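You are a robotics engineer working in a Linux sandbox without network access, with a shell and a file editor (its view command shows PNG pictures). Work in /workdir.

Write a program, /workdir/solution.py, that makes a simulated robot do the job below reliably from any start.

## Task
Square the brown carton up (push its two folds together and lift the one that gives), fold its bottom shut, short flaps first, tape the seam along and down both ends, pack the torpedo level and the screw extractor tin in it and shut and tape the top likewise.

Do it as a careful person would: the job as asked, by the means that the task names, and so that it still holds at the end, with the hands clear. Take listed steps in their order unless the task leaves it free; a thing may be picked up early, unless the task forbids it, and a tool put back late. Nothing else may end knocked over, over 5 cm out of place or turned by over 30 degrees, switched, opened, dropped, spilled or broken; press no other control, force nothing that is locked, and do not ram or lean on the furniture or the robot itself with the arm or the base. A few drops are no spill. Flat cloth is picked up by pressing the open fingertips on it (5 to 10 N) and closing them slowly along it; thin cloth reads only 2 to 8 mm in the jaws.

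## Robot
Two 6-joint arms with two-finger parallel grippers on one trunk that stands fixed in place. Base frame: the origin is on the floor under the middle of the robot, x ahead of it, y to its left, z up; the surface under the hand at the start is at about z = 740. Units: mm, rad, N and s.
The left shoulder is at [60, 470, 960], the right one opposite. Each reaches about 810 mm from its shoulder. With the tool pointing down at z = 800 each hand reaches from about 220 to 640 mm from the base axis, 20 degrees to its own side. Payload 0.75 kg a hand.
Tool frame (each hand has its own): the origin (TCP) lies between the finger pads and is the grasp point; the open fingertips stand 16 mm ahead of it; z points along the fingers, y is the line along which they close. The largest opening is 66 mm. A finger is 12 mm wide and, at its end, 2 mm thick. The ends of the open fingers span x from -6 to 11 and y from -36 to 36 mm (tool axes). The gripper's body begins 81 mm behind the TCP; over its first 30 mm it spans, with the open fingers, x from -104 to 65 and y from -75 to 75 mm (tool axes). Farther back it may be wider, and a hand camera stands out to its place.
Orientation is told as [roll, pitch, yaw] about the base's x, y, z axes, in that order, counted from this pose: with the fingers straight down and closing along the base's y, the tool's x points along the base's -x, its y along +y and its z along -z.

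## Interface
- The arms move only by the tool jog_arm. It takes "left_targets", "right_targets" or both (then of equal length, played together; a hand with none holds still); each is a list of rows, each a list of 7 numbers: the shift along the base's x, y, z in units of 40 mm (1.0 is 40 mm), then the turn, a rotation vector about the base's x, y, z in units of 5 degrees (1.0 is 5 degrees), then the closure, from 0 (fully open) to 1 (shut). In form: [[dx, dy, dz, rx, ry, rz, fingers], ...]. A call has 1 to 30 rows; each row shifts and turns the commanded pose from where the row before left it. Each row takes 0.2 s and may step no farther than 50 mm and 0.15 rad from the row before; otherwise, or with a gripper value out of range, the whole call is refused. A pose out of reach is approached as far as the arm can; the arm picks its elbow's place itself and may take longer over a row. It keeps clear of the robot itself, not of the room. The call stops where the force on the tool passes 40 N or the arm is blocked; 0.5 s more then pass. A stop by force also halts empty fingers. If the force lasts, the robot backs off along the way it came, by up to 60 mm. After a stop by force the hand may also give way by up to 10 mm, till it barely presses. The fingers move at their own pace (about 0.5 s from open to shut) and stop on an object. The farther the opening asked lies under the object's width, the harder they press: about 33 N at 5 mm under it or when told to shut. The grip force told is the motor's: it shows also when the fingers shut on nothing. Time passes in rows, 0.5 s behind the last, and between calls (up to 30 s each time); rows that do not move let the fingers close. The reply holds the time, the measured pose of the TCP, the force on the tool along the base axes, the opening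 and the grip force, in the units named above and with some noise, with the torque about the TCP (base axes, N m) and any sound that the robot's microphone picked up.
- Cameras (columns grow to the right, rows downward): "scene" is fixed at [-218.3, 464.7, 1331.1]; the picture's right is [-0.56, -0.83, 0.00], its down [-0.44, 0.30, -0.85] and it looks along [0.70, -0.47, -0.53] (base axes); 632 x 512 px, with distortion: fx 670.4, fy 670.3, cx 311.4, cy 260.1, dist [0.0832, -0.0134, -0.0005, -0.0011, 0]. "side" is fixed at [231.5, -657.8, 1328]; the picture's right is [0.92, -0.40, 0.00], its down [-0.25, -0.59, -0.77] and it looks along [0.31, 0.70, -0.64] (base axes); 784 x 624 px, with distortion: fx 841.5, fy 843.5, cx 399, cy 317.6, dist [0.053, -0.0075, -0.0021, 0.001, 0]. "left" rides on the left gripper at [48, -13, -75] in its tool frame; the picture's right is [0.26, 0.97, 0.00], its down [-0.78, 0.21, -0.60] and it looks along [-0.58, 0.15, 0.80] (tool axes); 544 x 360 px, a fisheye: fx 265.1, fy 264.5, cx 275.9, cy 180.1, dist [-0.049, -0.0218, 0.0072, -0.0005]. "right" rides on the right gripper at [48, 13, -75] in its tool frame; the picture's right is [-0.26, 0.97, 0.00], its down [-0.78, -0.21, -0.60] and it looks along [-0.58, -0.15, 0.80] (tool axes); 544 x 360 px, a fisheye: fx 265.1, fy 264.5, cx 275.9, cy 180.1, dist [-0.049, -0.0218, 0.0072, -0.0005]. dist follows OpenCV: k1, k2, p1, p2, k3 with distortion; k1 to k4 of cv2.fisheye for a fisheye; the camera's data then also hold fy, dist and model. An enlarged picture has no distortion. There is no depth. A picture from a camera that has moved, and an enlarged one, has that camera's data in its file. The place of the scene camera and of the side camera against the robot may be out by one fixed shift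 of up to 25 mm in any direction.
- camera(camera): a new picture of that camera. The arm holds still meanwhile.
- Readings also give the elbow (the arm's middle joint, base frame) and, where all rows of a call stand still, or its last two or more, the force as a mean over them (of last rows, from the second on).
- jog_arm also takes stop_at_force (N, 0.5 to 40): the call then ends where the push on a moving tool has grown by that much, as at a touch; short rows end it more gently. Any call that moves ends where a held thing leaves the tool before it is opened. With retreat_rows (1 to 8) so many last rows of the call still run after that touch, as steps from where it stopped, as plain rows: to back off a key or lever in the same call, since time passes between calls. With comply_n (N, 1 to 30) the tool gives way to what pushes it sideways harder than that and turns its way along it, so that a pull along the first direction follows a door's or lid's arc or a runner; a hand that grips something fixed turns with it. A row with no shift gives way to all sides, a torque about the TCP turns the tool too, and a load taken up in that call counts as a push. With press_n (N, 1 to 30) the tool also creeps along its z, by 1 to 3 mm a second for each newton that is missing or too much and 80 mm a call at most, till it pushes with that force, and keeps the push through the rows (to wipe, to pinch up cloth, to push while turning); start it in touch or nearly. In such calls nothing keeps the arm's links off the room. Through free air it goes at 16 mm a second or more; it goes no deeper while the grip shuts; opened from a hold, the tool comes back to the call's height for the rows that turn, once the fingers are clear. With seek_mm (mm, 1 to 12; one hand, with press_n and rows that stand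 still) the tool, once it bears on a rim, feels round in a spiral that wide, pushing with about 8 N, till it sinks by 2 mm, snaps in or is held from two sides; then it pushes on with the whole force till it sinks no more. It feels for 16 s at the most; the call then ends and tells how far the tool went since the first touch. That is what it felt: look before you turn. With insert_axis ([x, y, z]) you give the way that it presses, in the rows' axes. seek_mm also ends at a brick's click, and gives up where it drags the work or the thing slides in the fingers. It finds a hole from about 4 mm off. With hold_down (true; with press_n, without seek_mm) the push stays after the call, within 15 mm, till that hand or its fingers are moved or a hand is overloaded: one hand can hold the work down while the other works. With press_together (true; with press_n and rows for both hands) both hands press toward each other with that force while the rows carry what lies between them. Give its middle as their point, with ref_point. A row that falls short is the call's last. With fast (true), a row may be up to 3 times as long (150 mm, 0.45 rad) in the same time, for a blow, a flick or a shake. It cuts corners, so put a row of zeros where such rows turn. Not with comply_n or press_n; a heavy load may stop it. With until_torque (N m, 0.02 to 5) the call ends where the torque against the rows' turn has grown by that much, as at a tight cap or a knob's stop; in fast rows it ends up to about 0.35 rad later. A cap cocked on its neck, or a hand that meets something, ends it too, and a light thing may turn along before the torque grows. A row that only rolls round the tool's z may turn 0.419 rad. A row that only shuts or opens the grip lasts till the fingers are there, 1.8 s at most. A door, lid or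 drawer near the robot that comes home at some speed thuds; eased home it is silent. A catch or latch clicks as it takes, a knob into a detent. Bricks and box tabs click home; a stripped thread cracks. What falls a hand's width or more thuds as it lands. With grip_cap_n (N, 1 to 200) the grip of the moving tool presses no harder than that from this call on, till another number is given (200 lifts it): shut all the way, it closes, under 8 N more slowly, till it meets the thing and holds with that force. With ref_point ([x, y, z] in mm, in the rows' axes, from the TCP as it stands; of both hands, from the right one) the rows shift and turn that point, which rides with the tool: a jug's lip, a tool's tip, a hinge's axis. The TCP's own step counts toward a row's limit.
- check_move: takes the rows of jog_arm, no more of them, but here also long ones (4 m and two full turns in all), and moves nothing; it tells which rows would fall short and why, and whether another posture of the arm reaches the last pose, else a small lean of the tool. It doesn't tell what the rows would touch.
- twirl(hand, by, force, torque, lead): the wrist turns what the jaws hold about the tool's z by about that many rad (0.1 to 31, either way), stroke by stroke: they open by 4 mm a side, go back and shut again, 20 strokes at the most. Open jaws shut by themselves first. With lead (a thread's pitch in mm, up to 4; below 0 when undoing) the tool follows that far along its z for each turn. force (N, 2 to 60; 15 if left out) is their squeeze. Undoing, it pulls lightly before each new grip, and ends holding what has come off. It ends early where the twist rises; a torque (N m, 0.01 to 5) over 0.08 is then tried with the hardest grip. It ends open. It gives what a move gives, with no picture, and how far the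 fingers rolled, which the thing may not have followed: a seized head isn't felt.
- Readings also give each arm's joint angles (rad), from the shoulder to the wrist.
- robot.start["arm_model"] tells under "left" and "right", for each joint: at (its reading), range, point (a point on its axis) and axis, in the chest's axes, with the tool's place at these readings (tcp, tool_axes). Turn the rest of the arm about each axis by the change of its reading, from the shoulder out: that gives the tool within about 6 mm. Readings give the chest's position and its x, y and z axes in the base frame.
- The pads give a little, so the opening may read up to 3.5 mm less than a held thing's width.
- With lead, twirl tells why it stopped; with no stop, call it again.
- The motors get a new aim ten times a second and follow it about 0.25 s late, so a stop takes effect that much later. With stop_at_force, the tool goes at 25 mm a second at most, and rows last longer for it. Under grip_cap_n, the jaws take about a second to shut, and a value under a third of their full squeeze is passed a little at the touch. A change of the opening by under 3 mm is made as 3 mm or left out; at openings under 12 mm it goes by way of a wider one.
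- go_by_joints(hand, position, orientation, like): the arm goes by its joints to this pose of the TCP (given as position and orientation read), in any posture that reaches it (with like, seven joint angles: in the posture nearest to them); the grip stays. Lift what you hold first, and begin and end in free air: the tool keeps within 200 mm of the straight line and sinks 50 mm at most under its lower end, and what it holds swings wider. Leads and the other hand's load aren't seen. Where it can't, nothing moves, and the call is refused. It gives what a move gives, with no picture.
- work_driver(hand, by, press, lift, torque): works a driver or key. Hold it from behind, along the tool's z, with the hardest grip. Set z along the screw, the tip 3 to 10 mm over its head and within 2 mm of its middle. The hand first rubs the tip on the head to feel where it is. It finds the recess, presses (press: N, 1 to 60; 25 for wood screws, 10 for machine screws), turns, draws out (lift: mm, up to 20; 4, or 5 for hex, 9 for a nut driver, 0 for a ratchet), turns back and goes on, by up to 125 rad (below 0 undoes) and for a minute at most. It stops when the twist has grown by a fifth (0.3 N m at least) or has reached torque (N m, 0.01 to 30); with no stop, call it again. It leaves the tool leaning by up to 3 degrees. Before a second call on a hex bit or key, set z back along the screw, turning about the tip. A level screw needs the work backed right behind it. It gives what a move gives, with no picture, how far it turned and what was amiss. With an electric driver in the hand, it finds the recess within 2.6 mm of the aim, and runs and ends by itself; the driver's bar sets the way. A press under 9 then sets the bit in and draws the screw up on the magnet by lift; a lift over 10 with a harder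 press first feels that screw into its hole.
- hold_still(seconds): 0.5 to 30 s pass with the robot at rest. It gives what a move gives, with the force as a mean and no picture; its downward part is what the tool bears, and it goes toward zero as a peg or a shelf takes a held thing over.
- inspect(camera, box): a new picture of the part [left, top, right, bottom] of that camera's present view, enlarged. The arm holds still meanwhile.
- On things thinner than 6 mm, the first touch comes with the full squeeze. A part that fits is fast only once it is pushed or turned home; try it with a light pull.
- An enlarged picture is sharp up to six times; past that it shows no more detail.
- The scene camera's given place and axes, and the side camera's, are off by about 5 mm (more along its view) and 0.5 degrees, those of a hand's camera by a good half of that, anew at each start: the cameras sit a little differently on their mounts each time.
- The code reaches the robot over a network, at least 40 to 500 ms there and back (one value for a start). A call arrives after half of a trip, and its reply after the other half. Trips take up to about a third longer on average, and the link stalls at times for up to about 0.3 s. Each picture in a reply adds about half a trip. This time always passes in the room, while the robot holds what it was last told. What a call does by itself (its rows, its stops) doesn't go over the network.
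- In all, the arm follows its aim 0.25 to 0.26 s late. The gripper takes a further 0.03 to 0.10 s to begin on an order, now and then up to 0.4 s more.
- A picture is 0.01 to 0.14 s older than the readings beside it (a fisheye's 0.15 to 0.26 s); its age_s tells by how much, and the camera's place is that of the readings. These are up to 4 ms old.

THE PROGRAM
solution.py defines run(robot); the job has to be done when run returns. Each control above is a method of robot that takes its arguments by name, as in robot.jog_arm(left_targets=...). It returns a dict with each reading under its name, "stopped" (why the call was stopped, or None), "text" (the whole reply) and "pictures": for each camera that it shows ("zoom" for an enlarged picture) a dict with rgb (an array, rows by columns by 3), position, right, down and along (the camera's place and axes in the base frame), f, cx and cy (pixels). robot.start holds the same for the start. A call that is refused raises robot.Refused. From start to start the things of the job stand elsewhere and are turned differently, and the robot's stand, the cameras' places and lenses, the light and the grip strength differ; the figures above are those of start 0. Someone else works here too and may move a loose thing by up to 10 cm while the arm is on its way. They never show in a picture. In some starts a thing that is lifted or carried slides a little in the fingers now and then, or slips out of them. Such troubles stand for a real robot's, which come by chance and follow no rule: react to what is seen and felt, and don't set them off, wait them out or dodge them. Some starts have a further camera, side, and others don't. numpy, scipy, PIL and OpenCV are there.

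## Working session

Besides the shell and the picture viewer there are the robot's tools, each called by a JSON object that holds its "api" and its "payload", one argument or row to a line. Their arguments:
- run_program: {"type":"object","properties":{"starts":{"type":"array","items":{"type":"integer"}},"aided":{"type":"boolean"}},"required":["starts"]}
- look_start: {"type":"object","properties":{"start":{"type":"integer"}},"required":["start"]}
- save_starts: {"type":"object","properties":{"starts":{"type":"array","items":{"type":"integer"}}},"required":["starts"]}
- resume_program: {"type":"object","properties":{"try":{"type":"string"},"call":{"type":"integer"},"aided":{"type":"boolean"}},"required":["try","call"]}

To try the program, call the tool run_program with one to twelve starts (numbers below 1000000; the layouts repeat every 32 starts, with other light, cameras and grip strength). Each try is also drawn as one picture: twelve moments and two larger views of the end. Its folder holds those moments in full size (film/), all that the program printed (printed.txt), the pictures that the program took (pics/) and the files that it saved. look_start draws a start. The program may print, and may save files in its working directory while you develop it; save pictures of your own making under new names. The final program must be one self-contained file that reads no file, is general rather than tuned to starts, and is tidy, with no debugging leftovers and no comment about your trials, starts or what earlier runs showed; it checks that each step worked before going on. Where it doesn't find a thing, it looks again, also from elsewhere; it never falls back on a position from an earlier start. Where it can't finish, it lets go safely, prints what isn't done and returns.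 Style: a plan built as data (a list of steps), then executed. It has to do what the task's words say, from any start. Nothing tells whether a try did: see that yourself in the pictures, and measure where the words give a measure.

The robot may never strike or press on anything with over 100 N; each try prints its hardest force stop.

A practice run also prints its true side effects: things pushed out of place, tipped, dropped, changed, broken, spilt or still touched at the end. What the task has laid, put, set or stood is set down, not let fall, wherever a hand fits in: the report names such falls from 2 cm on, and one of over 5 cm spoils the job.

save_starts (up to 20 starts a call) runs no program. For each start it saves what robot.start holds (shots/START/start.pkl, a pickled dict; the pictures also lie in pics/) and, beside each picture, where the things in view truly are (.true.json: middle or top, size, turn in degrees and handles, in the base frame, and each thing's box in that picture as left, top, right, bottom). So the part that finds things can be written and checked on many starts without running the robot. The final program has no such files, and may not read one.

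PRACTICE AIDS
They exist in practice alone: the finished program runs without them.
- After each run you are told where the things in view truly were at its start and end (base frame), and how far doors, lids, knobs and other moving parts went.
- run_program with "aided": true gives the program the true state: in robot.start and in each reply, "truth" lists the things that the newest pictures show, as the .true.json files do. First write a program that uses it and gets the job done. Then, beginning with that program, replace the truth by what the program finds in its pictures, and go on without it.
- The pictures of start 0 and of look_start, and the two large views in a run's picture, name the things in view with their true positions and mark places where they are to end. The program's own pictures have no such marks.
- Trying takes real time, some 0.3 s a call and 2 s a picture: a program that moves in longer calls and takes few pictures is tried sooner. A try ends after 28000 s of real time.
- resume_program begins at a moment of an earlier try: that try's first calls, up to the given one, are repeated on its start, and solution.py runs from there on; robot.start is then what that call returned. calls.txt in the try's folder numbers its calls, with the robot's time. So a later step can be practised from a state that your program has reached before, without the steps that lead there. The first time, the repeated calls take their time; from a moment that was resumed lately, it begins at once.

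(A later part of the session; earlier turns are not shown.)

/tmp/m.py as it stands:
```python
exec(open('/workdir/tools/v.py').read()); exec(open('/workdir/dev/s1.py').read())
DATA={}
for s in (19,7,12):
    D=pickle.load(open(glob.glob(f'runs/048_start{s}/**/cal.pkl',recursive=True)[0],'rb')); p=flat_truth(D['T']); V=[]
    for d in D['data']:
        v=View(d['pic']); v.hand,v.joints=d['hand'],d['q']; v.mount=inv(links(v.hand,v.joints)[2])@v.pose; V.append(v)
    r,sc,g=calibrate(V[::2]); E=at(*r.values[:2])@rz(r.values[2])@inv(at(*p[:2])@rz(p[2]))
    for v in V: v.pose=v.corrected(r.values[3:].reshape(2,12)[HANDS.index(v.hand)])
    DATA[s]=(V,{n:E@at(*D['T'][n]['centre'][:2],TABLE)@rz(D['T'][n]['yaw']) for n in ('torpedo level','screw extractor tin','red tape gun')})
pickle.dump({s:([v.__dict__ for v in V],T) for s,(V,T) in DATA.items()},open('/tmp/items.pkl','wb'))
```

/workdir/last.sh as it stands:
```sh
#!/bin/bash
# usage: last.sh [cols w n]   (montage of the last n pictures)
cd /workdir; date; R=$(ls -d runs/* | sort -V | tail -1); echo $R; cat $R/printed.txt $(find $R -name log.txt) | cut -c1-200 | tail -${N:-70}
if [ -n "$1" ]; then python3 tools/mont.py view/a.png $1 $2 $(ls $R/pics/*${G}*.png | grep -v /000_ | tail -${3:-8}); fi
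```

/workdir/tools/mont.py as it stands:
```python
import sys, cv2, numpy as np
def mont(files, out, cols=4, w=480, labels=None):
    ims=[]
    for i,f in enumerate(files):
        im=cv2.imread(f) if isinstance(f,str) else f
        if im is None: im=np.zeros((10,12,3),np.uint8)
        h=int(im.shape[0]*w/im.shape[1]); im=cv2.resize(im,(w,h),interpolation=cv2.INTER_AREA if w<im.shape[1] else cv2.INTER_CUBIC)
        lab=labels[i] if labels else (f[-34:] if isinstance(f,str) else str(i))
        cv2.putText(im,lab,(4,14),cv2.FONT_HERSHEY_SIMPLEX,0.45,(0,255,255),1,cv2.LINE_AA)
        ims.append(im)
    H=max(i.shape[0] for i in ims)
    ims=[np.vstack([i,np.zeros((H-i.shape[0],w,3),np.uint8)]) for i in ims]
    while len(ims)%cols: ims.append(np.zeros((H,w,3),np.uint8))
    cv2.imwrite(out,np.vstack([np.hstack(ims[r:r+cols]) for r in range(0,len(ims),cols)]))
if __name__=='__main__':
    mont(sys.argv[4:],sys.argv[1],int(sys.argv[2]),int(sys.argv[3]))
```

```bash
cd /workdir && cat dev/s1.py dev/s2.py dev/s3.py
```

```text
# x, y, z, dip, slew and roll of the poses from which the hands look at the table
LOOKOUTS = {
    "left": [(360, 90, 940, 60, 30, -50), (420, 130, 910, 100, 0, -90), (470, 330, 920, 40, 20, -90),
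             (340, 40, 1000, 50, -40, -20), (440, 10, 980, 20, 0, 50), (350, 240, 940, 20, -20, 60), (420, 260, 1000, 90, 0, 0)],
    "right": [(360, -170, 980, 80, 20, -30), (420, -150, 910, 40, 0, -50), (400, -270, 900, 100, -40, 80),
              (320, -250, 920, 50, -10, 60), (360, -440, 980, 20, 20, -60), (360, -450, 970, 30, -20, -90), (460, -520, 980, 90, 0, 0)],
}


def lookout(hand, x, y, z, dip, slew, roll):
    return at(x, y, z) @ rz(SIDE[hand] * slew) @ rx(SIDE[hand] * (dip - 90)) @ rz(roll) @ DOWN


def calibrate(views):
    """Find the flat carton and, with it as a target, the errors of both arms."""
    x, y, yaw, score = search(views, BROWN, (274, 410), 10, range(-48, 49, 3))
    guess = [*carry(at(x, y) @ rz(yaw), [0, 85, 0])[:2], yaw]
    for hand in HANDS:
        guess += [*np.zeros(6), *mount_error([view for view in views if view.hand == hand]), 0, 0, 0]
    spread = [40, 40, 10] + 2 * [1, 1, 1, 2.5, 2.5, 2.5, 0.7, 0.7, 0.7, 0.3, 0.3, 0.3]

    def cameras(values):
        return [view.corrected(values[3:].reshape(2, 12)[HANDS.index(view.hand)]) for view in views]

    return fit(views, lambda values: lying_shape(*values[:3], 88), guess, spread, BROWN, cameras,
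               loose=[0.7] * 3 + [0.15] * 3, reaches=(40, 28, 18, 12, 8, 5, 3, 3)), score, guess


def survey(b):
    views = []
    for i in range(len(LOOKOUTS["left"])):
        b.swing({hand: lookout(hand, *LOOKOUTS[hand][i]) for hand in HANDS}, rest=1)
        views += [b.view(hand) for hand in HANDS]
    found, score, guess = calibrate(views)
    print('cal', score, np.round(guess[:3]), found.values[:3], found.share, found.shares.min())
    b.errors = dict(zip(HANDS, found.values[3:].reshape(2, 12)))
    b.aim = {hand: b.pose(hand) for hand in HANDS}
    for view in views:
        view.pose = view.corrected(b.errors[view.hand])
    b.carton = at(*found.values[:2], TABLE) @ rz(found.values[2])
    b.things = {thing.name: find(views, thing) for thing in (LEVEL, TIN, GUN)}
    return views


# ---------------------------------------------------------------- loose things

WORK = at(400, -20, TABLE)
SQUARING = at(400, -85, TABLE)
CLEAR_Y = 190.0  # the carton and the hands need the table up to here
HAND_CORNERS = np.array([[-104, 0, -81], [65, 0, -81], [0, 75, -81], [0, -75, -81]])
HOME = {hand: at(380, SIDE[hand] * 330, 1040) @ DOWN for hand in HANDS}


def comfortable(hand, pose, bend=1):
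    q = joints_for(hand, pose, bend)
    return stretch(hand, pose) < REACH - 4 and slack(q) > 0.15 and abs(q[4]) > 0.25


def closure(width):
    return 1 - min(width, 66) / 66


def reach_for(thing, pose):
    """The most upright grasp of a thing that the left hand reaches, and that grasp as it is once the fingers have shut."""
    shifts = np.linspace(-1, 1, 5) * (thing.length / 2 - 28)
    options = sorted(product((0, 180), range(-45, 46, 5), range(-28, 29, 7), shifts),
                     key=lambda o: abs(o[1]) + 4 * abs(o[2]) + 0.7 * abs(o[3]) + abs(wrap(heading(pose) + o[0] + 25)) / 100)
    for half_turn, tilt, cant, along in options:
        point = rz(half_turn) @ at(along, 0, 24 + abs(cant) / 3)
        grasp = point @ rx(cant) @ ry(tilt) @ DOWN
        if carry(grasp, HAND_CORNERS)[:, 2].min() > 15 and comfortable("left", pose @ grasp):
            return grasp, point @ ry(tilt) @ DOWN
    raise Trouble(f"the {thing.name} lies out of reach")


def spine(thing, pose):
    return carry(pose, np.linspace([-thing.length / 2, 0, 0], [thing.length / 2, 0, 0], 9))


def handy(b, thing, pose):
    """Whether a thing at this pose is out of the carton's way and can be taken from straight above."""
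    other = TIN if thing is LEVEL else LEVEL
    width, beside = b.things[thing.name].form.width, b.things[other.name]
    gap = np.linalg.norm(spine(thing, pose)[:, None] - spine(other, beside.pose), axis=2).min() - (width + beside.form.width) / 2
    return spine(thing, pose)[:, 1].min() - width / 2 > CLEAR_Y and gap > 25 and stretch("left", pose @ at(z=24) @ DOWN) < REACH - 15


def spot(b, hand, thing):
    """Look for a thing from where the hand is, then from elsewhere. Tells whether it lies where it was thought to."""
    before = b.things[thing.name]
    seen, elsewhere = find([b.view(hand)], thing), list(SEARCH_PLACES[hand])
    b.check(thing, seen)
    stays = seen is not None and before is not None and norm(place(seen.pose) - place(before.pose)) < 15
    while seen is None and elsewhere:
        b.move({hand: at(z=max(0, 1040 - b.aim[hand][2, 3])) @ b.aim[hand]})
        b.swing({hand: at(*elsewhere.pop(0), 1040) @ DOWN}, rest=1)
        seen = find([b.view(hand)], thing)
    if seen is None:
        raise Trouble(f"the {thing.name} is nowhere to be seen")
    b.things[thing.name] = seen
    return stays and abs(wrap(heading(seen.pose) - heading(before.pose), 180)) < 12


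SEARCH_PLACES = {"left": [(400, 260), (440, 120), (300, 40), (500, 330), (300, 420)],
                 "right": [(420, -540), (380, -330), (480, -640), (300, -620), (330, -120)]}


def take(b, thing):
    """Grip a thing with the left hand; gives the grasp in the thing's frame."""
    hand = "left"
    for _ in range(6):
        pose = b.things[thing.name].pose
        b.swing({hand: at(z=40) @ pose @ reach_for(thing, pose)[0] @ at(z=-90)}, grip=0, rest=1)
        if not spot(b, hand, thing):
            continue
        pose, form = b.things[thing.name]
        grasp, held = reach_for(thing, pose)
        near = at(z=20) @ pose @ grasp @ at(z=-30)
        b.swing({hand: near}, grip=closure(form.width + 30))
        b.settle({hand: near})
        b.move({hand: pose @ grasp}, step=10)
        if norm(place(b.pose(hand)) - place(pose @ grasp)) < 10 and abs(b.fingers(hand, 1) - form.width) < 7:
            b.show('grip', hand)
            return held
        b.show('MISS', hand)
        b.fingers(hand, closure(form.width + 30))
        b.move({hand: at(z=100) @ b.aim[hand]})
    raise Trouble(f"the {thing.name} could not be gripped")


def bring(b, thing, grasp, way):
    """Carry the gripped thing through these poses and set it down at the last. Tells whether it stayed in the fingers."""
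    hand, form = "left", b.things[thing.name].form
    held = b.move({hand: [pose @ grasp for pose in way[:-1]]}) and b.width(hand) > form.width - 8
    held = held and b.move({hand: at(z=-3) @ way[-1] @ grasp}, step=10) and b.width(hand) > form.width - 8
    b.show('set' if held else 'DROPPED', hand)
    where = b.pose(hand) @ inv(grasp)
    b.things[thing.name] = Sighting(at(*place(where)[:2], TABLE) @ rz(heading(where)), form)
    b.fingers(hand, closure(form.width + 20))
    b.move({hand: at(z=max(0, 880 - b.aim[hand][2, 3])) @ b.aim[hand]})
    return held


def park(b):
    """Put the things that go into the carton out of its way."""
    spots = [at(x, y, TABLE) for y in (240, 310) for x in range(340, 541, 20)]
    for thing in sorted((LEVEL, TIN), key=lambda thing: -b.things[thing.name].pose[1, 3]):
        order = spots if thing is LEVEL else sorted(spots, key=lambda goal: (goal[1, 3], -goal[0, 3]))
        for _ in range(5):
            if handy(b, thing, b.things[thing.name].pose):
                break
            grasp = take(b, thing)
            pose = b.things[thing.name].pose
            goals = [goal @ rz(turned) for goal in order if handy(b, thing, goal)
                     for turned in sorted((0, 180), key=lambda angle: abs(wrap(angle - heading(pose))))]
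            goal = next(goal for goal in goals if all(slack(joints_for("left", blend(pose, goal, part) @ grasp)) > 0.1
                                                      for part in np.linspace(0, 1, 20)))
            bring(b, thing, grasp, [at(z=45) @ pose, at(z=45) @ goal, goal])
            b.fingers("left", 0)
            spot(b, "left", thing)


# ---------------------------------------------------------------- squaring


def flat_carton(b, views):
    x, y, yaw, score = search(views, BROWN, (274, 410), 10, range(-48, 49, 3))
    guess = [*carry(at(x, y) @ rz(yaw), [0, 85, 0])[:2], yaw]
    found = fit(views, lambda values: lying_shape(*values, 88), guess, [40, 40, 10], BROWN, reaches=(20, 14, 9, 6, 4, 3, 3))
    b.carton = at(*found.values[:2], TABLE) @ rz(found.values[2])
    b.check('flat', found)


def slide_flat(b):
    """Slide the flat carton to the work place with the fingertips."""
    hand, patch = "right", at(0, -95, 14) @ DOWN @ TIPS
    for _ in range(4):
        b.swing({hand: at(-20, 0, 200) @ b.carton @ patch, "left": HOME["left"]}, grip=0, rest=1)
        flat_carton(b, [b.view(hand)])
        if norm(place(b.carton) - place(SQUARING)) < 20 and abs(heading(b.carton)) < 5:
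            return
        b.move({hand: at(z=25) @ b.carton @ patch})
        b.move({hand: [b.carton @ patch] * 3}, step=10, push={hand: [0, 0, -5]}); b.show('press', hand)
        b.move({hand: [blend(b.carton, SQUARING, part) @ patch for part in (0.25, 0.5, 0.75, 1)]}, step=10, push={hand: [0, 0, -5]}); b.show('slid', hand)
        b.move({hand: at(z=40) @ b.aim[hand]}, step=15)
        b.carton = SQUARING
    raise Trouble("no slide")


def square(b):
    flat = b.carton

    def stop(y, z):
        return flat @ at(0, y, z) @ rx(-45) @ DOWN @ TIPS

    def fold(angle):
        return flat @ at(-22, -110 - WIDTH * cosd(angle) - CARD * sind(angle) ** 2, CARD + WIDTH * sind(angle))

    def behind(angle, press, tilt=25):
        """One finger stands behind the fold, the other hovers over the carton."""
        return (fold(angle) @ at(0, press * cosd(angle), -1 - 7 * min(1, angle / 30) - press * sind(angle) / 2)
                @ rx(lean * max(0, 1 - angle / 50)) @ ry(-tilt) @ rz(-45) @ DOWN @ at(-9.7, 33) @ TIPS)

    def on_top(angle):
        return fold(angle) @ at(46, 47, CARD) @ ry(3) @ rz(-45) @ DOWN @ at(-9.7, -33) @ TIPS

    def span():
        return norm(carry(b.pose("left"), [0, 0, 16]) - carry(b.pose("right"), [9.7, -33, 16]))

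    down = {"right": [0, 0, -11]}
    for lean in (-3, -12, 5):
        b.swing({"left": stop(131, 50), "right": at(z=50) @ behind(0, -30)}, grip={"left": 1, "right": 0})
        b.settle({"left": stop(131, 50), "right": at(z=50) @ behind(0, -30)})
        b.move({"left": stop(131, -2), "right": behind(0, -30)}, step=12, touch=HANDS)
        b.move({"right": behind(0, 16)}, step=6, touch=HANDS); b.look('pushed'); print(span())
        b.move({"right": [behind(angle, 15) for angle in range(0, 31, 5)]}, step=10, touch=HANDS); b.look('30'); print(span())
        if span() < 408:
            break
        b.move({"right": [behind(angle, 8) for angle in range(25, -1, -5)] + [behind(0, -30)]}, step=10)
    else:
        raise Trouble("the carton does not open")
    b.move({"right": [behind(angle, 12) for angle in range(35, 71, 5)]}, step=10, touch=HANDS); b.look('70')
    b.move({"right": [behind(angle, 12) for angle in range(75, 96, 5)]}, step=10, touch=HANDS); b.look('95')
    b.move({"right": behind(96, 0, 13)}, step=6, push=down); b.look('landed')
    b.move({"right": on_top(98)}, step=6, push=down); b.look('on top')
    b.move({"left": [stop(150, 20), stop(230, 130), stop(280, 230)]}, step=15)
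    b.move({"right": [on_top(angle) for angle in range(100, 136, 5)]}, step=10, push={"right": [0, 0, -6]}); b.look('135')
    b.move({"right": [on_top(angle) for angle in range(130, 89, -5)] + [at(z=40) @ on_top(90)]}, step=12); b.look('off')


# ---------------------------------------------------------------- turning and short flaps


def fork(hand, frame, x, z, dip, roll=0, depth=0, width=66):
    """A hand at its end of the carton: the lower fingertip lies at x and z on the end wall, `depth` inside it."""
    side = SIDE[hand]
    return frame @ at(x, side * (123.5 - depth), z) @ ry(roll) @ rx(side * (dip - 90)) @ DOWN @ at(y=-side * width / 2) @ TIPS


def forks(*stops):
    return {hand: [fork(hand, *stop) for stop in stops] for hand in HANDS}


def fork_pair(*stop):
    return {hand: fork(hand, *stop) for hand in HANDS}


def squeeze(frame, force):
    return {hand: -SIDE[hand] * force * frame[:3, 1] for hand in HANDS}


def lying_carton(b, views, skew=0.0):
    guess = [*place(b.carton)[:2], heading(b.carton), skew]
    found = fit(views, lambda values: lying_shape(*values), guess, [20, 20, 6, 8], BROWN, reaches=(20, 14, 9, 6, 4, 3, 3))
    b.carton = at(*found.values[:2], TABLE) @ rz(found.values[2])
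    b.check('lying', found); b.need(found.share > 0.5)
    return found.values[3]


def both_views(b):
    return [b.view(hand) for hand in HANDS]


def stand(b):
    b.swing(fork_pair(b.carton @ at(z=215), 0, 0, 35, 0, -90), grip=0, rest=1)
    skew = lying_carton(b, both_views(b), 4)
    lying = b.carton @ at(0, -85 * sind(skew), 88)
    upright = WORK @ at(z=136) @ ry(90)
    b.move(forks((lying, -30, 0, 0, 0, -25)))
    b.settle(fork_pair(lying, -30, 0, 0, 0, -25))
    b.move(forks((lying, -30, 0, 0, 0, 2)), step=8, touch=HANDS)
    b.move(forks(*[(lying, -30, 0, 0, 0, 2)] * 3), push=squeeze(lying, 14)); b.look('squeeze')
    high = [at(z=925 - frame[2, 3]) @ frame for frame in (lying, upright)]
    b.move(forks((high[0], -30, 0, 0, 0, 2)), step=15, push=squeeze(lying, 14))
    b.move(forks(*[(blend(*high, part), -30, 0, 0, 0, 2) for part in np.linspace(0, 1, 16)[1:]]), push=squeeze(WORK, 14)); b.look('turned')
    b.move(forks((upright, -30, 0, 0, 0, 2)), step=10, push=squeeze(WORK, 14)); b.look('down')
    rim = WORK @ at(z=183)
    b.move(forks(*[(rim, 0, -17, -10, roll, 2) for roll in range(90, -1, -15)]), push=squeeze(WORK, 14)); b.look('rolled')


def short_flaps(b, rim, goal, deep):
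    b.move(forks(*[(rim, 0, -17, dip, 0, 2) for dip in range(0, 71, 10)]), push=squeeze(rim, 14)); b.look('70')
    b.move(forks(*[(rim, 0, -17, 72, 0, -10)] * 3), step=8); b.look('loose')
    b.move({hand: fork(hand, rim, 0, -57, 74, 0, -9) for hand in deep}, step=10, touch=HANDS); b.look('deep')
    b.move({hand: [fork(hand, rim, 0, -54, 77, 0, -6, 44), fork(hand, rim, 0, -50, 80, 0, -4, 22)] for hand in deep}, step=5, touch=HANDS, grip=closure(22), rest=2); b.look('pinch')
    b.move({hand: fork(hand, rim, 0, -50, 80, 0, -10) for hand in deep}, step=5, touch=HANDS, grip=0)
    b.move(forks((rim, 0, -17, 72, 0, -8)), step=10)
    swivel(b, rim, goal, 72)
    b.move(forks((goal, 0, 60, 80, 0, -15)), step=12); b.look('out')


def swivel(b, start, goal, dip):
    """Clamp the end walls and slide the carton to another place."""
    b.move(forks((start, 0, -17, dip, 0, 2)), step=8, touch=HANDS)
    b.move(forks(*[(start, 0, -17, dip, 0, 2)] * 3), push=squeeze(start, 12))
    for parts in np.linspace(0, 1, 13)[1:].reshape(3, 4):
        frames = [at(z=3) @ blend(start, goal, part) for part in parts]
        b.move(forks(*[(frame, 0, -17, dip, 0, 2) for frame in frames]), step=15, push=squeeze(frames[-1], 12))
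    b.move(forks(*[(goal, 0, -17, dip, 0, 2)] * 2), push=squeeze(goal, 12)); b.look('yawed')
    b.move(forks((goal, 0, -17, dip, 0, -10)), step=6)


TAPING = at(385, -115, TABLE) @ rz(60)
ON_FLAPS, ON_BOTTOM = 183.0, 100.0  # height of the short flaps' hinges


def standing_carton(b, views, height, upper, tag='standing'):
    """Find the standing carton; gives its skew and the angles of its upper flaps."""
    def shape(values):
        pose = at(values[0], values[1], TABLE + height - HINGE_SHORT) @ rz(values[2])
        return carton_shape(pose, values[3], values[4:8], values[8:] + (height == ON_BOTTOM) * 90)

    guess = [*place(b.carton)[:2], heading(b.carton), 0, *upper, 0, 0, 0, 0]
    found = fit(views, shape, guess, [15, 15, 6, 3, 10, 10, 10, 10, 2, 2, 2, 2], BROWN, reaches=(20, 14, 9, 6, 4, 3, 3), inner=0.3)
    b.carton = at(*found.values[:2], TABLE) @ rz(found.values[2])
    b.check(tag, found); b.need(found.share > 0.4)
    return found.values[3], found.values[4:8]


# ---------------------------------------------------------------- long flaps


def reach_in(hand, frame, x, y, z, dip=50, slew=0):
    """A hand that points in from its end of the carton, its fingers closing across the seam."""
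    side = SIDE[hand]
    return frame @ at(x, y, z) @ rz(slew) @ rx(side * (dip - 90)) @ rz(-90 * side) @ DOWN @ TIPS


def long_flaps(b, height, upper):
    def left(x, y, z):
        return reach_in("left", b.carton @ at(z=height), x, y, z)

    def near(angle, radius=62, y=25):
        x, z = -85 + radius * sind(angle) - 5 * cosd(angle), 4 + radius * cosd(angle) + 4 * sind(angle)
        return reach_in("right", b.carton @ at(z=height), x, y, z, slew=-15)

    def far(angle, radius=58):
        return left(52 - radius * sind(angle) + 3 * cosd(angle), 62, 4 + radius * cosd(angle) + 4 * sind(angle))

    b.swing({"left": left(40, 190, 110), "right": at(z=70) @ near(-25, 62, -150)}, grip=0, rest=1)
    standing_carton(b, both_views(b), height, upper)
    b.move({"left": left(72, 150, 110), "right": at(z=70) @ near(-25)}, grip={"left": 0, "right": 1})
    b.settle({"left": left(72, 150, 110), "right": at(z=70) @ near(-25)})
    b.move({"left": [left(72, 85, 50), left(72, 65, 10), left(58, 65, -4)]}, step=10, touch=HANDS); b.look('backstop')
    b.move({"right": [near(-25), near(0), near(15), near(30), near(45), near(60, 60, 20), near(75, 55, 12), near(90, 45, 5)]}, step=10, touch=HANDS)
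    b.move({"right": [near(90, 45, 5)] * 3}, push={"right": [0, 0, -15]}); b.look('near flat')
    b.move({"left": [left(66, 65, 10), *(far(angle) for angle in (-12, 0, 15, 30, 45, 60)), far(75, 55), far(90, 52)]}, step=10, touch=HANDS)
    b.move({"left": [far(90, 52)] * 3}, push={"left": [0, 0, -13]}); b.look('far flat')
    b.move({"right": [at(z=40) @ near(90, 45, 5), at(z=110) @ near(90, 45, -120)]}, step=15, grip=0); b.look('off')
```

```bash
cd /workdir && cat dev/s4.py dev/aid.py dev/m.py dev/e1.py; cat tools/names.py; ls tools
```

```text
# ---------------------------------------------------------------- tape

GUN_GRASP = at(-186, 32, -1) @ ry(-36) @ rz(180) @ DOWN
UPRIGHT = np.array([[0, 0, -1, 0], [0, -1, 0, 0], [-1, 0, 0, 0], [0, 0, 0, 1.0]])
RAISED = np.radians([0, -4, 82])  # the right arm's first three joints where it turns the gun


def gun_grasp(pose):
    """The grasp of the lying gun, turned as little as the wrist allows; the fingers bring the gun into line."""
    def ease(turned):
        grasp = pose @ at(z=29) @ at(*place(GUN_GRASP)) @ rz(turned) @ at(*-place(GUN_GRASP)) @ GUN_GRASP
        joints = [joints_for("right", at(z=z) @ grasp) for z in (0, 25, 50, 75)]
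        return min(min(np.pi - abs(q[3]) - 0.1, q[4], 0.3) for q in joints) - abs(turned) / 1000, grasp

    return max((ease(turned) for turned in range(-18, 19, 3)), key=lambda option: option[0])[1]


def raised(pose):
    return links("right", np.r_[RAISED, joints_for("right", pose)[3:]])[2]


def fetch_gun(b):
    hand = "right"
    for _ in range(6):
        grasp = gun_grasp(b.things[GUN.name].pose)
        above = at(z=75) @ grasp
        if abs(b.joints(hand)[3] - joints_for(hand, above)[3]) > 1:
            b.swing({hand: raised(b.aim[hand])}, grip=0)
            b.swing({hand: raised(above)})
        b.swing({hand: above}, grip=0, rest=1); b.show('above', hand)
        if not spot(b, hand, GUN):
            continue
        grasp = gun_grasp(b.things[GUN.name].pose)
        b.move({hand: at(z=30) @ grasp}, step=15)
        b.settle({hand: at(z=30) @ grasp})
        b.move({hand: grasp}, step=8)
        b.settle({hand: grasp})
        if abs(b.fingers(hand, 1) - 22) < 4:
            b.rack = b.pose(hand); gs(b, 'gripped')
            b.move({hand: at(z=75) @ grasp}, step=12); gs(b, 'lifted')
            b.swing({hand: raised(b.aim[hand])})
            return
        b.fingers(hand, 0)
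        b.move({hand: above})
    raise Trouble("the tape gun could not be gripped")


def return_gun(b):
    hand, above = "right", at(z=75) @ b.rack
    b.swing({hand: raised(b.aim[hand])})
    b.swing({hand: raised(above)})
    b.swing({hand: above}, rest=1); gs(b, 'above')
    b.move({hand: at(z=-3) @ b.rack}, step=10, touch=[hand]); gs(b, 'down')
    b.fingers(hand, 0)
    b.move({hand: above}, step=15)
    b.swing({hand: raised(above)})
    b.swing({hand: HOME[hand]})


def tape(b, height):
    hand, top = "right", b.carton @ at(z=height + 6)

    def gun(y, z, lean):
        return top @ at(0, y, z) @ rx(-lean) @ UPRIGHT @ GUN_GRASP

    def roll(*stops, step=8):
        b.move({hand: [gun(*stop) for stop in stops]}, step=step, touch=[hand]); gs(b, str(stops[-1]), top)

    def press(x, y, z):
        return top @ at(x, y, z) @ ry(50) @ rz(180) @ DOWN @ TIPS

    b.swing({hand: raised(gun(-165, 50, -5))})
    b.swing({hand: gun(-165, 50, -5)}); gs(b, 'up', top)
    b.move({hand: gun(-155, -60, -5)}, step=15)
    b.settle({hand: gun(-155, -60, -5)}); gs(b, 'before', top); b.picture('left'); b.picture('right')
    roll((-125, -60, -5), step=5)
    roll((-115, -60, -5), step=5)
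    roll((-115, -15, -5))
    roll((-124, 2, -8), (-118, 7, -10), (-100, 6, -12))
    roll((15, 6, -12)); b.picture('left')
    b.move({"left": [at(z=30) @ b.aim["left"], top @ at(20, 60, 60) @ inv(top) @ b.aim["left"]]})
    b.swing({"left": press(90, 50, 50)}); b.look('shifted')
    b.move({"left": [press(66, 40, 15), press(62, 40, 0)]}, step=10)
    b.move({"left": [press(62, 40, 0)] * 3}, push={"left": [0, 0, -11]}); b.look('pressing'); b.picture('left')
    roll((105, 6, -12))
    roll((110, 5, 10), (114, 3, 30), (118, 2, 55))
    roll((128, 0, 56), (130, -8, 58), (122, -20, 60))
    roll((120, -60, 60)); b.picture('scene')
    roll((120, -60, 35))
    roll((120, -60, 20)); b.picture('scene')
    roll((160, -60, 20)); b.picture('scene')
    roll((165, 50, 20), step=15); b.picture('scene')

import builtins, time, pickle, base64
np.set_printoptions(precision=2, suppress=True, linewidth=200)
def print(*a,**k):
    with open('log.txt','a') as f: builtins.print(*a,**k,file=f)
def I(v): return '('+' '.join('%d'%round(x) for x in v)+')'
class Dev(Arms):
    strict=True
    def __init__(s,robot):
        super().__init__(robot); s.t0=time.time(); s.warn={}; s.T={}
        if STATE: s.__dict__.update(pickle.loads(base64.b64decode(STATE)))
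        if STATE and hasattr(s,'things'): s.things={T.name:s.things[T.name] and Sighting(s.things[T.name][0],T.forms[s.things[T.name][1]]) for T in (LEVEL,TIN,GUN)}
        s.want=dict(s.aim)
    def dump(s):
        d={k:v for k,v in s.__dict__.items() if k in ('cams','aim','lead','push','grip','mem','errors','carton','things','held','rack')}
        if 'things' in d: d['things']={n:t and (t.pose,[i for T in (LEVEL,TIN,GUN) for i,f in enumerate(T.forms) if f is t.form][0]) for n,t in d['things'].items()}
        with open('state.txt','a') as f: f.write('%.2f %s\n'%(s.reply['time_s'],base64.b64encode(pickle.dumps(d)).decode()))
    def watch(s,h,beyond,q,before):
        if beyond>2: s.warn[h+' beyond']=max(s.warn.get(h+' beyond',0),round(beyond))
        if slack(q)<0.03: s.warn[h+' limit']=I(np.degrees(q))
        if np.abs(q-before).max()>0.5: s.warn[h+' jump']=I(np.degrees(before))+I(np.degrees(q))
    def move(s,paths,**kw):
        s.dump()
        ok=super().move(paths,**kw)
        s.dump()
        for h,p in paths.items(): s.want[h]=p[-1] if isinstance(p,list) else p
        ex=[l for l in s.reply['text'].split('\n') if not l.startswith(('time_s','left_','right_','chest','left joints','right joints','stops so far'))]
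        if ex: print('   TEXT',ex)
        if s.warn: print('   WARN',s.warn); s.warn={}
        if not ok and s.strict and 'left the tool' not in s.reply['text']: raise SystemExit
        return ok
    def show(s,tag='',*hs):
        print(tag,'t=%.0f/%.0f'%(s.reply['time_s'],time.time()-s.t0),end=' ')
        for h in (hs or HANDS):
            d,r=between(s.want[h],s.pose(h))
            print('|',h[0],I(place(s.pose(h))),'e',I(d),I(np.degrees(r)),'F',I(s.reply[h+'_force']),'w',s.width(h),end=' ')
        print()
    def picture(s,c):
        p=super().picture(c); s.T={t['name'].replace('brown carton ',''):t for t in s.reply.get('truth',[])}; s.__dict__.setdefault('ALL',{}).update(s.T); return p
    def zoom(s,c,box): return s.robot.inspect(camera=c,box=[int(b) for b in box])['pictures']['zoom']
    def st(s):
        T=s.T; c=T.get('brown carton')
        o='   carton %s yaw %s tilt %s'%(I(c['centre']),c['yaw'],c['tilt']) if c else '   '
        w=T.get('left wall') or T.get('right wall')
        o+=' wall %s'%(w and w['now'])
        for e in ('bottom','top'): o+=' %s LRFB '%e+' '.join('%d'%round(T[f'{n} {e} flap']['now']) if f'{n} {e} flap' in T else '?' for n in ('left','right','front','back'))
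        g=T.get('red tape gun')
        if g and g['centre'][2]>775: o+=' gun %s %s %s'%(I(g['centre']),g['yaw'],g['tilt'])
        print(o)
    def look(s,tag='',c='side'): s.show(tag); s.picture(c if c in s.cams else 'scene'); s.st()
    cams=('side','scene','left','right')
    def lying(s):
        c=s.T['brown carton']; return at(c['centre'][0],c['centre'][1],TABLE)@rz(c['yaw']+90)
    def upright(s,nominal=None):
        l=np.array(s.T['left wall']['centre']); r=np.array(s.T['right wall']['centre']); d=l-r
        if d[1]<0: d=-d
        return at(*((l+r)/2)[:2],TABLE)@rz(np.degrees(np.arctan2(-d[0],d[1])))
    def skew(s):
        e=(s.T.get('left top flap') or s.T['right top flap'])['axis']
        return wrap(heading(s.upright())-np.degrees(np.arctan2(e[1],e[0])),180)
    def thing(s,n):
        c=s.T[n]; return at(c['centre'][0],c['centre'][1],TABLE)@rz(c['yaw'])
    def now(s,n): return s.T[n]['now'] if n in s.T else None
    def need(s,ok):
        if not ok: print('ABORT'); raise SystemExit
    def check(s,what,got):
        T=s.T; E=getattr(s,'mem',np.eye(4))
        if isinstance(what,Thing):
            t=T.get(what.name) or T.get('red '+what.name)
            if got is None or t is None: print('  check',what.name,got is not None,t is not None); return
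            P=E@at(*t['centre'][:2],TABLE)@rz(t['yaw'])@(at(141.5,-50.5) if what is GUN else at()); w=got.form.width; got=got.pose; D=inv(P)@got
            print('  check',what.name,I(place(got)[:2]),'err',I(place(D)[:2]),'%.1f'%wrap(heading(D),180),w,t['tilt'])
        else:
            o='  check %s %s share %.2f n %d'%(what,I(got.values),got.share,got.count)
            if what=='flat' and 'back wall' in T: p=flat_truth(T); P=E@at(*p[:2])@rz(p[2]); o+=' true %s %.0f'%(I(place(P)[:2]),heading(P))
            elif 'left wall' in T and 'right wall' in T: P=E@(s.lying() if what=='lying' and 'brown carton' in T else s.upright()); o+=' true %s %.0f'%(I(place(P)[:2]),heading(P))
            print(o); s.st()
def flat_truth(T):
    L=[(n,q) for n,q in (('front bottom flap',(-93.5,0)),('front top flap',(93.5,0)),('back bottom flap',(-93.5,-169.9)),('back top flap',(93.5,-169.9)),('brown carton',(0,0)),('back wall',(0,-169.9)),('left wall',(0,35.1)),('right wall',(0,-205)),('left top flap',(89.8,35.1)),('left bottom flap',(-89.8,35.1)),('right top flap',(89.8,-205)),('right bottom flap',(-89.8,-205))) if n in T]
    P=np.array([T[n]['centre'][:2] for n,q in L]); Q=np.array([q for n,q in L])
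    r=least_squares(lambda p:(Q@rz(p[2])[:2,:2].T+p[:2]-P).ravel(),[400,-100,0]); return r.x
def run(robot):
    b=Dev(robot)
    if not STATE: b.cams=b.mem_cams=list(robot.start['pictures'])
    try: main(b)
    except SystemExit: pass
    except Trouble as e: print('TROUBLE',e)
def truegun(b):
    g=b.T.get('red tape gun')
    if not g: return None
    E=getattr(b,'mem',np.eye(4)); c=carry(E,g['centre']); d=carry(E,g['handles'][0])-c; N=b.pose('right')@inv(GUN_GRASP)
    def pose(r): P=turn(r)@N; P[:3,3]=c-P[:3,:3]@[-141.5,50.5,0]; return P
    def res(r):
        P=pose(r); return [*(P[:3,:3]@[-93.9,-17.7,0]-d),np.degrees(np.arccos(P[2,2]))-g['tilt'],*(r*5)]
    return pose(least_squares(res,np.zeros(3)).x)
def gs(b,tag,T=None,c='side'):
    b.show(tag,'right'); b.picture(c if c in b.cams else 'scene'); P=truegun(b); N=b.pose('right')@inv(GUN_GRASP); o='     '
    if P is not None: D=inv(N)@P; o+='inhand %s %s '%(I(place(D)),I(np.degrees(between(np.eye(4),D)[1])))
    if T is not None:
        if 'left wall' in b.T and 'right wall' in b.T:
            U=b.mem@b.upright(); D=inv(b.carton)@U; o+='carton %s %.0f '%(I(place(D)[:2]),wrap(heading(D),180)); T=U@rz(180*(abs(heading(D))>90))@at(z=T[2,3]-TABLE)
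        if P is not None: Q=inv(T)@P; o+='true %s lean %.0f '%(I(place(Q)),np.degrees(np.arctan2(-Q[1,0],-Q[2,0])))
        o+=str([b.now(n+e+' flap') for e in (' bottom',' top') for n in ('front','back')])
    print(o)
def begin(b):
    survey(b); p=flat_truth(b.ALL); b.mem=b.carton@inv(at(*p[:2],TABLE)@rz(p[2])); b.T=b.ALL
    for t in (LEVEL,TIN,GUN): b.check(t,b.things[t.name])
def main(b):
    short_flaps(b,WORK@at(z=183),TAPING@at(z=183),HANDS); b.carton=TAPING
    long_flaps(b,183,[0,98,0,98])
    fetch_gun(b); tape(b,183); return_gun(b)
def main(b):
    flat=b.carton
    def stop(y,z,lean,spin): return flat@at(0,y,z)@rx(-lean)@rz(spin)@DOWN@TIPS
    def fold(angle,radius,z,lean): return flat@at(0,-120-radius*cosd(angle),z+radius*sind(angle))@rx(lean)@rz(90)@DOWN@TIPS
    def tips(hand): return carry(inv(flat)@b.pose(hand),[0,0,16])
    b.strict=False
    b.swing({"left":stop(140,60,30,0),"right":fold(0,200,60,12)},grip={"left":1,"right":0})
    for ll,ls,g,rl,z in [(30,0,1,12,0),(30,0,1,25,0),(30,0,1,38,0),(30,0,1,0,0),(30,0,1,-10,0),(38,0,1,12,0),(38,0,1,30,0),(20,-90,0,12,0),(20,-90,0,30,0),(28,-90,0,12,0),(28,-90,0,30,0),(10,-90,0,30,0)]:
        b.move({"left":stop(140,25,ll,ls),"right":fold(0,200,25,rl)},grip={"left":g,"right":0},rest=1)
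        b.move({"left":stop(140,-2,ll,ls),"right":fold(0,200,z,rl)},step=12,touch=HANDS)
        t0=tips('left'),tips('right')
        b.move({"left":stop(121-(ls!=0)*-3,-2,ll,ls),"right":fold(0,161,z,rl)},step=6,touch=HANDS)
        print('##',ll,ls,rl,I(t0[0]),I(t0[1]),I(tips('left')),I(tips('right')),I(b.lag('right')),I(b.reply['right_force']))
        b.move({"right":[fold(a,161,z,rl) for a in range(0,26,5)]},step=10,touch=HANDS); b.picture('side')
        print('   ->',b.now('left wall'),b.T['brown carton']['tilt'],I(b.T['brown carton']['centre']),round(norm(tips('left')-tips('right'))),I(b.lag('right')),I(b.reply['right_force']))
        b.move({"right":[fold(a,165,z,rl) for a in range(20,-1,-5)]+[fold(0,200,5,rl)]},step=12)
        b.move({"left":stop(140,5,ll,ls)},step=12); b.picture('side'); print('   rest',b.now('left wall'))
"""undefined global names in solution.py"""
import symtable,builtins,sys
src=open('/workdir/solution.py').read(); top=symtable.symtable(src,'s','exec'); known={s.get_name() for s in top.get_symbols() if s.is_assigned() or s.is_imported() or s.is_namespace()}|set(dir(builtins))
def walk(t):
    for s in t.get_symbols():
        if s.is_global() and s.is_referenced() and s.get_name() not in known: print('UNDEFINED',s.get_name(),'in',t.get_name())
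    for c in t.get_children(): walk(c)
walk(top); exec(src,{})
fake.py
kin.py
lay.py
mont.py
names.py
u.py
v.py
```

```bash
cd /workdir && N=150 ./last.sh
```

```text
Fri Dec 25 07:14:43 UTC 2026
runs/058_start19
70 t=168/4 | l (408 79 936) e (8 3 3) (-1 -1 -1) F (-9 27 0) w 66.1 | r (406 -120 934) e (6 -4 2) (0 0 1) F (-11 -27 3) w 66.1 
   carton (315 -24 876) yaw -90.0 tilt 90 wall 90.4 bottom LRFB 84 88 0 0 top LRFB 0 0 2 0
loose t=170/8 | l (401 84 934) e (1 -3 3) (-1 0 -1) F (10 -13 4) w 66.1 | r (400 -125 932) e (0 2 0) (0 1 1) F (7 10 1) w 66.1 
   carton (310 -23 876) yaw -90.0 tilt 90 wall 90.2 bottom LRFB 86 91 0 0 top LRFB 0 0 4 -1
deep t=172/11 | l (408 88 908) e (8 3 18) (-1 -2 0) F (5 0 18) w 66.1 | r (408 -127 910) e (8 -2 20) (1 -2 0) F (3 -2 21) w 66.1 
   carton (317 -23 876) yaw -90.0 tilt 90 wall 90.2 bottom LRFB 116 114 0 3 top LRFB 0 0 0 4
   TEXT ['stopped in row 6 (left hand): the held thing left the tool; the commanded pose is now the measured one']
pinch t=174/14 | l (409 99 906) e (9 -1 15) (-1 -2 1) F (0 -2 3) w 22.7 | r (409 -138 907) e (9 2 17) (2 -2 -1) F (3 2 4) w 22.7 
   carton (319 -21 876) yaw -90.0 tilt 90 wall 89.2 bottom LRFB 151 151 0 5 top LRFB 0 0 0 5
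yawed t=187/29 | l (301 -70 934) e (-1 -3 3) (1 -1 0) F (-6 -4 10) w 66.1 | r (470 -165 933) e (3 -2 2) (0 2 0) F (14 -5 6) w 66.1 
   carton (335 -196 876) yaw -29.0 tilt 90 wall 89.4 bottom LRFB 88 89 0 1 top LRFB 0 0 2 0
   WARN {'left beyond': 12}
out t=191/34 | l (288 -57 1003) e (-3 4 -2) (-1 -1 0) F (3 -11 -2) w 66.1 | r (481 -168 999) e (2 1 -5) (0 1 1) F (-4 -2 -8) w 66.1 
   carton (334 -191 876) yaw -29.0 tilt 90 wall 88.6 bottom LRFB 83 83 0 1 top LRFB 0 0 0 1
  check standing (384 -113 61 -1 0 110 0 83 1 -1 0 0) share 0.82 n 214 true (384 -114) 61
   carton (334 -191 876) yaw -29.0 tilt 90 wall 88.6 bottom LRFB 83 83 0 1 top LRFB 0 0 0 1
backstop t=204/48 | l (345 -24 932) e (-1 2 0) (0 0 0) F (-4 13 1) w 66.1 | r (312 -209 1064) e (-1 0 0) (0 0 0) F (-1 -1 2) w 0.0 
   carton (335 -193 876) yaw -29.0 tilt 90 wall 87.8 bottom LRFB 108 83 0 1 top LRFB 0 0 0 1
near flat t=210/57 | l (353 -20 930) e (7 6 -1) (0 0 1) F (3 6 2) w 66.1 | r (361 -149 949) e (-7 4 6) (2 1 0) F (2 0 34) w 0.0 
   carton (348 -185 876) yaw -28.0 tilt 90 wall 87.9 bottom LRFB 109 95 91 -1 top LRFB 0 0 -1 3
far flat t=217/67 | l (325 -74 948) e (4 4 5) (0 -1 0) F (4 -7 29) w 65.8 | r (361 -149 949) e (-6 4 6) (2 1 -1) F (2 0 33) w 0.0 
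   carton (349 -185 876) yaw -28.0 tilt 90 wall 87.7 bottom LRFB 90 90 90 90 top LRFB 0 0 -2 3
off t=221/73 | l (324 -75 948) e (3 3 5) (-1 -1 0) F (3 -10 29) w 65.8 | r (477 -211 1049) e (1 2 -5) (0 0 0) F (-24 -8 -9) w 66.1 
   carton (348 -186 876) yaw -28.0 tilt 90 wall 87.7 bottom LRFB 90 90 90 90 top LRFB 0 0 0 2
above t=232/87 | r (472 -545 846) e (-5 3 3) (1 1 2) F (12 -3 -5) w 66.1 
  check tape gun (658 -602) err (0 2) 0.3 22 0
gripped t=238/95 | r (479 -545 767) e (1 0 0) (0 0 0) F (-4 0 0) w 21.8 
     inhand (-1 5 0) (0 0 1) 
lifted t=241/99 | r (475 -547 836) e (-2 -1 -7) (0 1 0) F (-1 1 -11) w 22.1 
     inhand (-2 2 -42) (-1 14 1) 
up t=253/116 | r (566 -216 1158) e (-5 0 -3) (-1 0 0) F (-18 -4 -12) w 21.8 
     inhand (-1 1 -43) (-2 14 0) carton (10 -10) 1 true (26 -154 47) lean -4 [90.3, 90.3, -0.5, 1.8]
before t=257/123 | r (563 -211 1053) e (1 -1 1) (0 0 0) F (-15 -3 -8) w 21.8 
     inhand (0 1 -40) (-4 14 1) carton (10 -10) 1 true (30 -148 -59) lean -5 [90.3, 90.3, -0.5, 1.8]
(-125, -60, -5) t=259/131 | r (542 -204 1052) e (7 -8 0) (-1 -2 0) F (21 3 -3) w 22.1 
     inhand (1 5 -45) (1 15 2) carton (10 -10) 1 true (31 -136 -62) lean -1 [90.3, 90.3, -0.5, 1.8]
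(-115, -60, -5) t=261/134 | r (535 -200 1052) e (8 -9 1) (-1 -2 0) F (23 2 -3) w 22.4 
     inhand (2 10 -46) (2 15 3) carton (10 -9) 1 true (31 -135 -63) lean 1 [90.3, 90.3, -0.5, 1.8]
(-115, -15, -5) t=263/139 | r (536 -196 1094) e (10 -5 -3) (-1 -2 0) F (3 -2 -13) w 22.4 
     inhand (1 10 -47) (2 15 3) carton (10 -9) 1 true (34 -136 -21) lean 1 [90.3, 90.3, -0.5, 1.8]
(-100, 6, -12) t=265/144 | r (544 -204 1120) e (11 -10 9) (-1 -4 -1) F (24 1 6) w 22.4 
     inhand (3 12 -42) (-2 14 4) carton (10 -9) 1 true (29 -130 7) lean -4 [90.3, 90.3, -0.5, 1.7]
   TEXT ['heard: rip, snap']
(15, 6, -12) t=269/151 | r (433 -136 1122) e (1 3 12) (0 0 -1) F (15 7 5) w 21.8 
     inhand (4 -3 -29) (1 10 -1) carton (10 -9) 1 true (24 27 15) lean -13 [90.3, 90.3, -0.6, 1.8]
   TEXT ['heard: rip']
shifted t=276/164 | l (392 3 993) e (2 2 3) (1 3 0) F (-15 12 -3) w 66.1 | r (431 -136 1122) e (-1 3 12) (0 0 -1) F (8 4 1) w 21.8 
   carton (340 -187 876) yaw -31.0 tilt 90 wall 87.7 bottom LRFB 90 90 53 90 top LRFB 0 0 1 0 gun (433 -140 1067) 110.0 100
pressing t=280/172 | l (384 -32 947) e (-1 -3 8) (-1 0 0) F (-7 6 23) w 66.1 | r (431 -136 1122) e (-1 3 12) (0 0 -1) F (7 3 0) w 21.8 
   carton (340 -187 876) yaw -31.0 tilt 90 wall 87.7 bottom LRFB 90 90 53 90 top LRFB 0 0 1 0 gun (433 -140 1067) 110.0 100
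(105, 6, -12) t=284/180 | r (365 -101 1129) e (11 -6 18) (0 -5 -1) F (16 2 8) w 22.1 
     inhand (6 5 -24) (0 9 2) carton (5 -7) -2 true (23 82 14) lean -6 [53.2, 90.3, 1.3, -0.0]
(118, 2, 55) t=291/190 | r (161 14 1072) e (-3 4 9) (-1 -1 2) F (3 -13 -4) w 21.8 
     inhand (2 -5 -26) (0 10 0) carton (6 -6) -1 true (22 129 8) lean 56 [53.2, 90.3, 0.6, 0.7]
(122, -20, 60) t=293/195 | r (146 20 1038) e (-5 2 8) (0 0 2) F (-3 4 2) w 22.1 
     inhand (1 -11 -30) (-1 12 -2) carton (6 -6) -1 true (24 140 -22) lean 58 [53.2, 90.3, 0.6, 0.7]
(120, -60, 60) t=295/199 | r (146 18 999) e (-7 1 9) (0 0 2) F (-5 5 1) w 22.1 
     inhand (1 -12 -32) (-2 13 -2) carton (6 -6) -1 true (25 139 -61) lean 58 [53.2, 90.3, 0.6, 0.7]
(120, -60, 35) t=299/206 | r (198 -9 1050) e (-11 6 10) (1 0 2) F (-7 17 -2) w 22.1 
     inhand (2 -11 -32) (-1 13 -2) carton (6 -6) -1 true (27 149 -58) lean 32 [53.2, 90.3, 0.6, 0.7]
(120, -60, 20) t=301/211 | r (235 -29 1073) e (-15 8 19) (2 0 1) F (-8 14 3) w 22.4 
     inhand (2 -14 -29) (0 11 -3) carton (6 -6) -1 true (27 161 -47) lean 15 [54.0, 90.3, 0.6, 0.6]
(160, -60, 20) t=303/216 | r (214 -17 1062) e (-1 1 7) (-1 -1 1) F (0 -13 -8) w 22.4 
     inhand (1 -15 -31) (-2 12 -3) carton (6 -6) -1 true (21 178 -58) lean 17 [51.0, 90.3, 0.6, 0.6]
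(165, 50, 20) t=306/222 | r (208 -9 1169) e (-2 6 5) (-1 -2 1) F (0 -4 -13) w 22.1 
     inhand (1 -13 -34) (1 12 -3) carton (6 -6) -1 true (28 185 50) lean 18 [51.0, 90.3, 0.6, 0.6]
above t=322/246 | r (462 -545 857) e (-17 0 15) (0 -1 -1) F (3 1 0) w 21.8 
     inhand (4 0 -31) (-5 12 0) 
down t=325/251 | r (480 -543 768) e (1 1 3) (0 -1 0) F (-9 2 4) w 21.8 
     inhand (3 1 -3) (0 2 0) 
```

```bash
cd /workdir && ls runs/058_start19/pics | grep png | tr '\n' ' '; awk '{print $1,$2,$3}' runs/058_start19/calls.txt | sed -n '125,232p' | tr '\n' ';'; python3 tools/mont.py view/a.png 3 640 $(ls runs/058_start19/pics/*right.png | tail -2) $(ls runs/058_start19/pics/*left.png | tail -3) runs/058_start19/pics/173_side.png 2>&1 | tail -1
```

```text
117_side.png 120_side.png 122_side.png 124_side.png 126_side.png 136_side.png 140_side.png 142_left.png 143_right.png 148_side.png 152_side.png 155_side.png 157_side.png 161_right.png 166_side.png 169_side.png 173_side.png 177_side.png 178_left.png 179_right.png 181_side.png 183_side.png 185_side.png 187_side.png 189_side.png 190_left.png 194_side.png 197_side.png 198_left.png 201_side.png 203_side.png 205_side.png 207_side.png 208_scene.png 210_side.png 212_side.png 213_scene.png 215_side.png 216_scene.png 218_side.png 219_scene.png 223_side.png 226_side.png 125 220.8 s;126 228.0 s;127 232.2 s;128 232.4 s;129 234.4 s;130 235.8 s;131 236.7 s;132 238.4 s;133 238.6 s;134 240.7 s;135 240.9 s;136 245.2 s;137 251.4 s;138 253.1 s;139 253.3 s;140 255.7 s;141 256.6 s;142 256.7 s;143 257.0 s;144 257.3 s;145 259.4 s;146 259.6 s;147 260.7 s;148 260.9 s;149 262.9 s;150 263.0 s;151 265.0 s;152 265.1 s;153 268.9 s;154 269.1 s;155 269.3 s;156 271.1 s;157 276.5 s;158 276.7 s;159 278.8 s;160 280.1 s;161 280.2 s;162 280.5 s;163 283.7 s;164 283.8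 s;165 290.7 s;166 290.9 s;167 293.1 s;168 293.2 s;169 295.2 s;170 295.4 s;171 295.7 s;172 298.6 s;173 298.8 s;174 301.0 s;175 301.1 s;176 301.4 s;177 303.1 s;178 303.3 s;179 303.6 s;180 306.0 s;181 306.1 s;182 306.4 s;183 311.0 s;184 317.4 s;185 321.6 s;186 321.8 s;187 324.7 s;188 324.9 s;189 326.7 s;190 328.4 s;191 332.3 s;192 338.3 s;
```

```bash
cd /workdir && P=runs/058_start19/pics; python3 tools/mont.py view/a.png 3 640 $P/179_right.png $P/178_left.png $P/190_left.png $P/177_side.png $P/187_side.png $P/189_side.png; head -3 runs/058_start19/calls.txt; sed -n '136,140p' runs/058_start19/calls.txt
```

```text
1 2.9 s jog_arm
2 3.0 s camera
3 3.4 s camera
136 245.2 s jog_arm
137 251.4 s jog_arm
138 253.1 s jog_arm
139 253.3 s camera
140 255.7 s jog_arm
```

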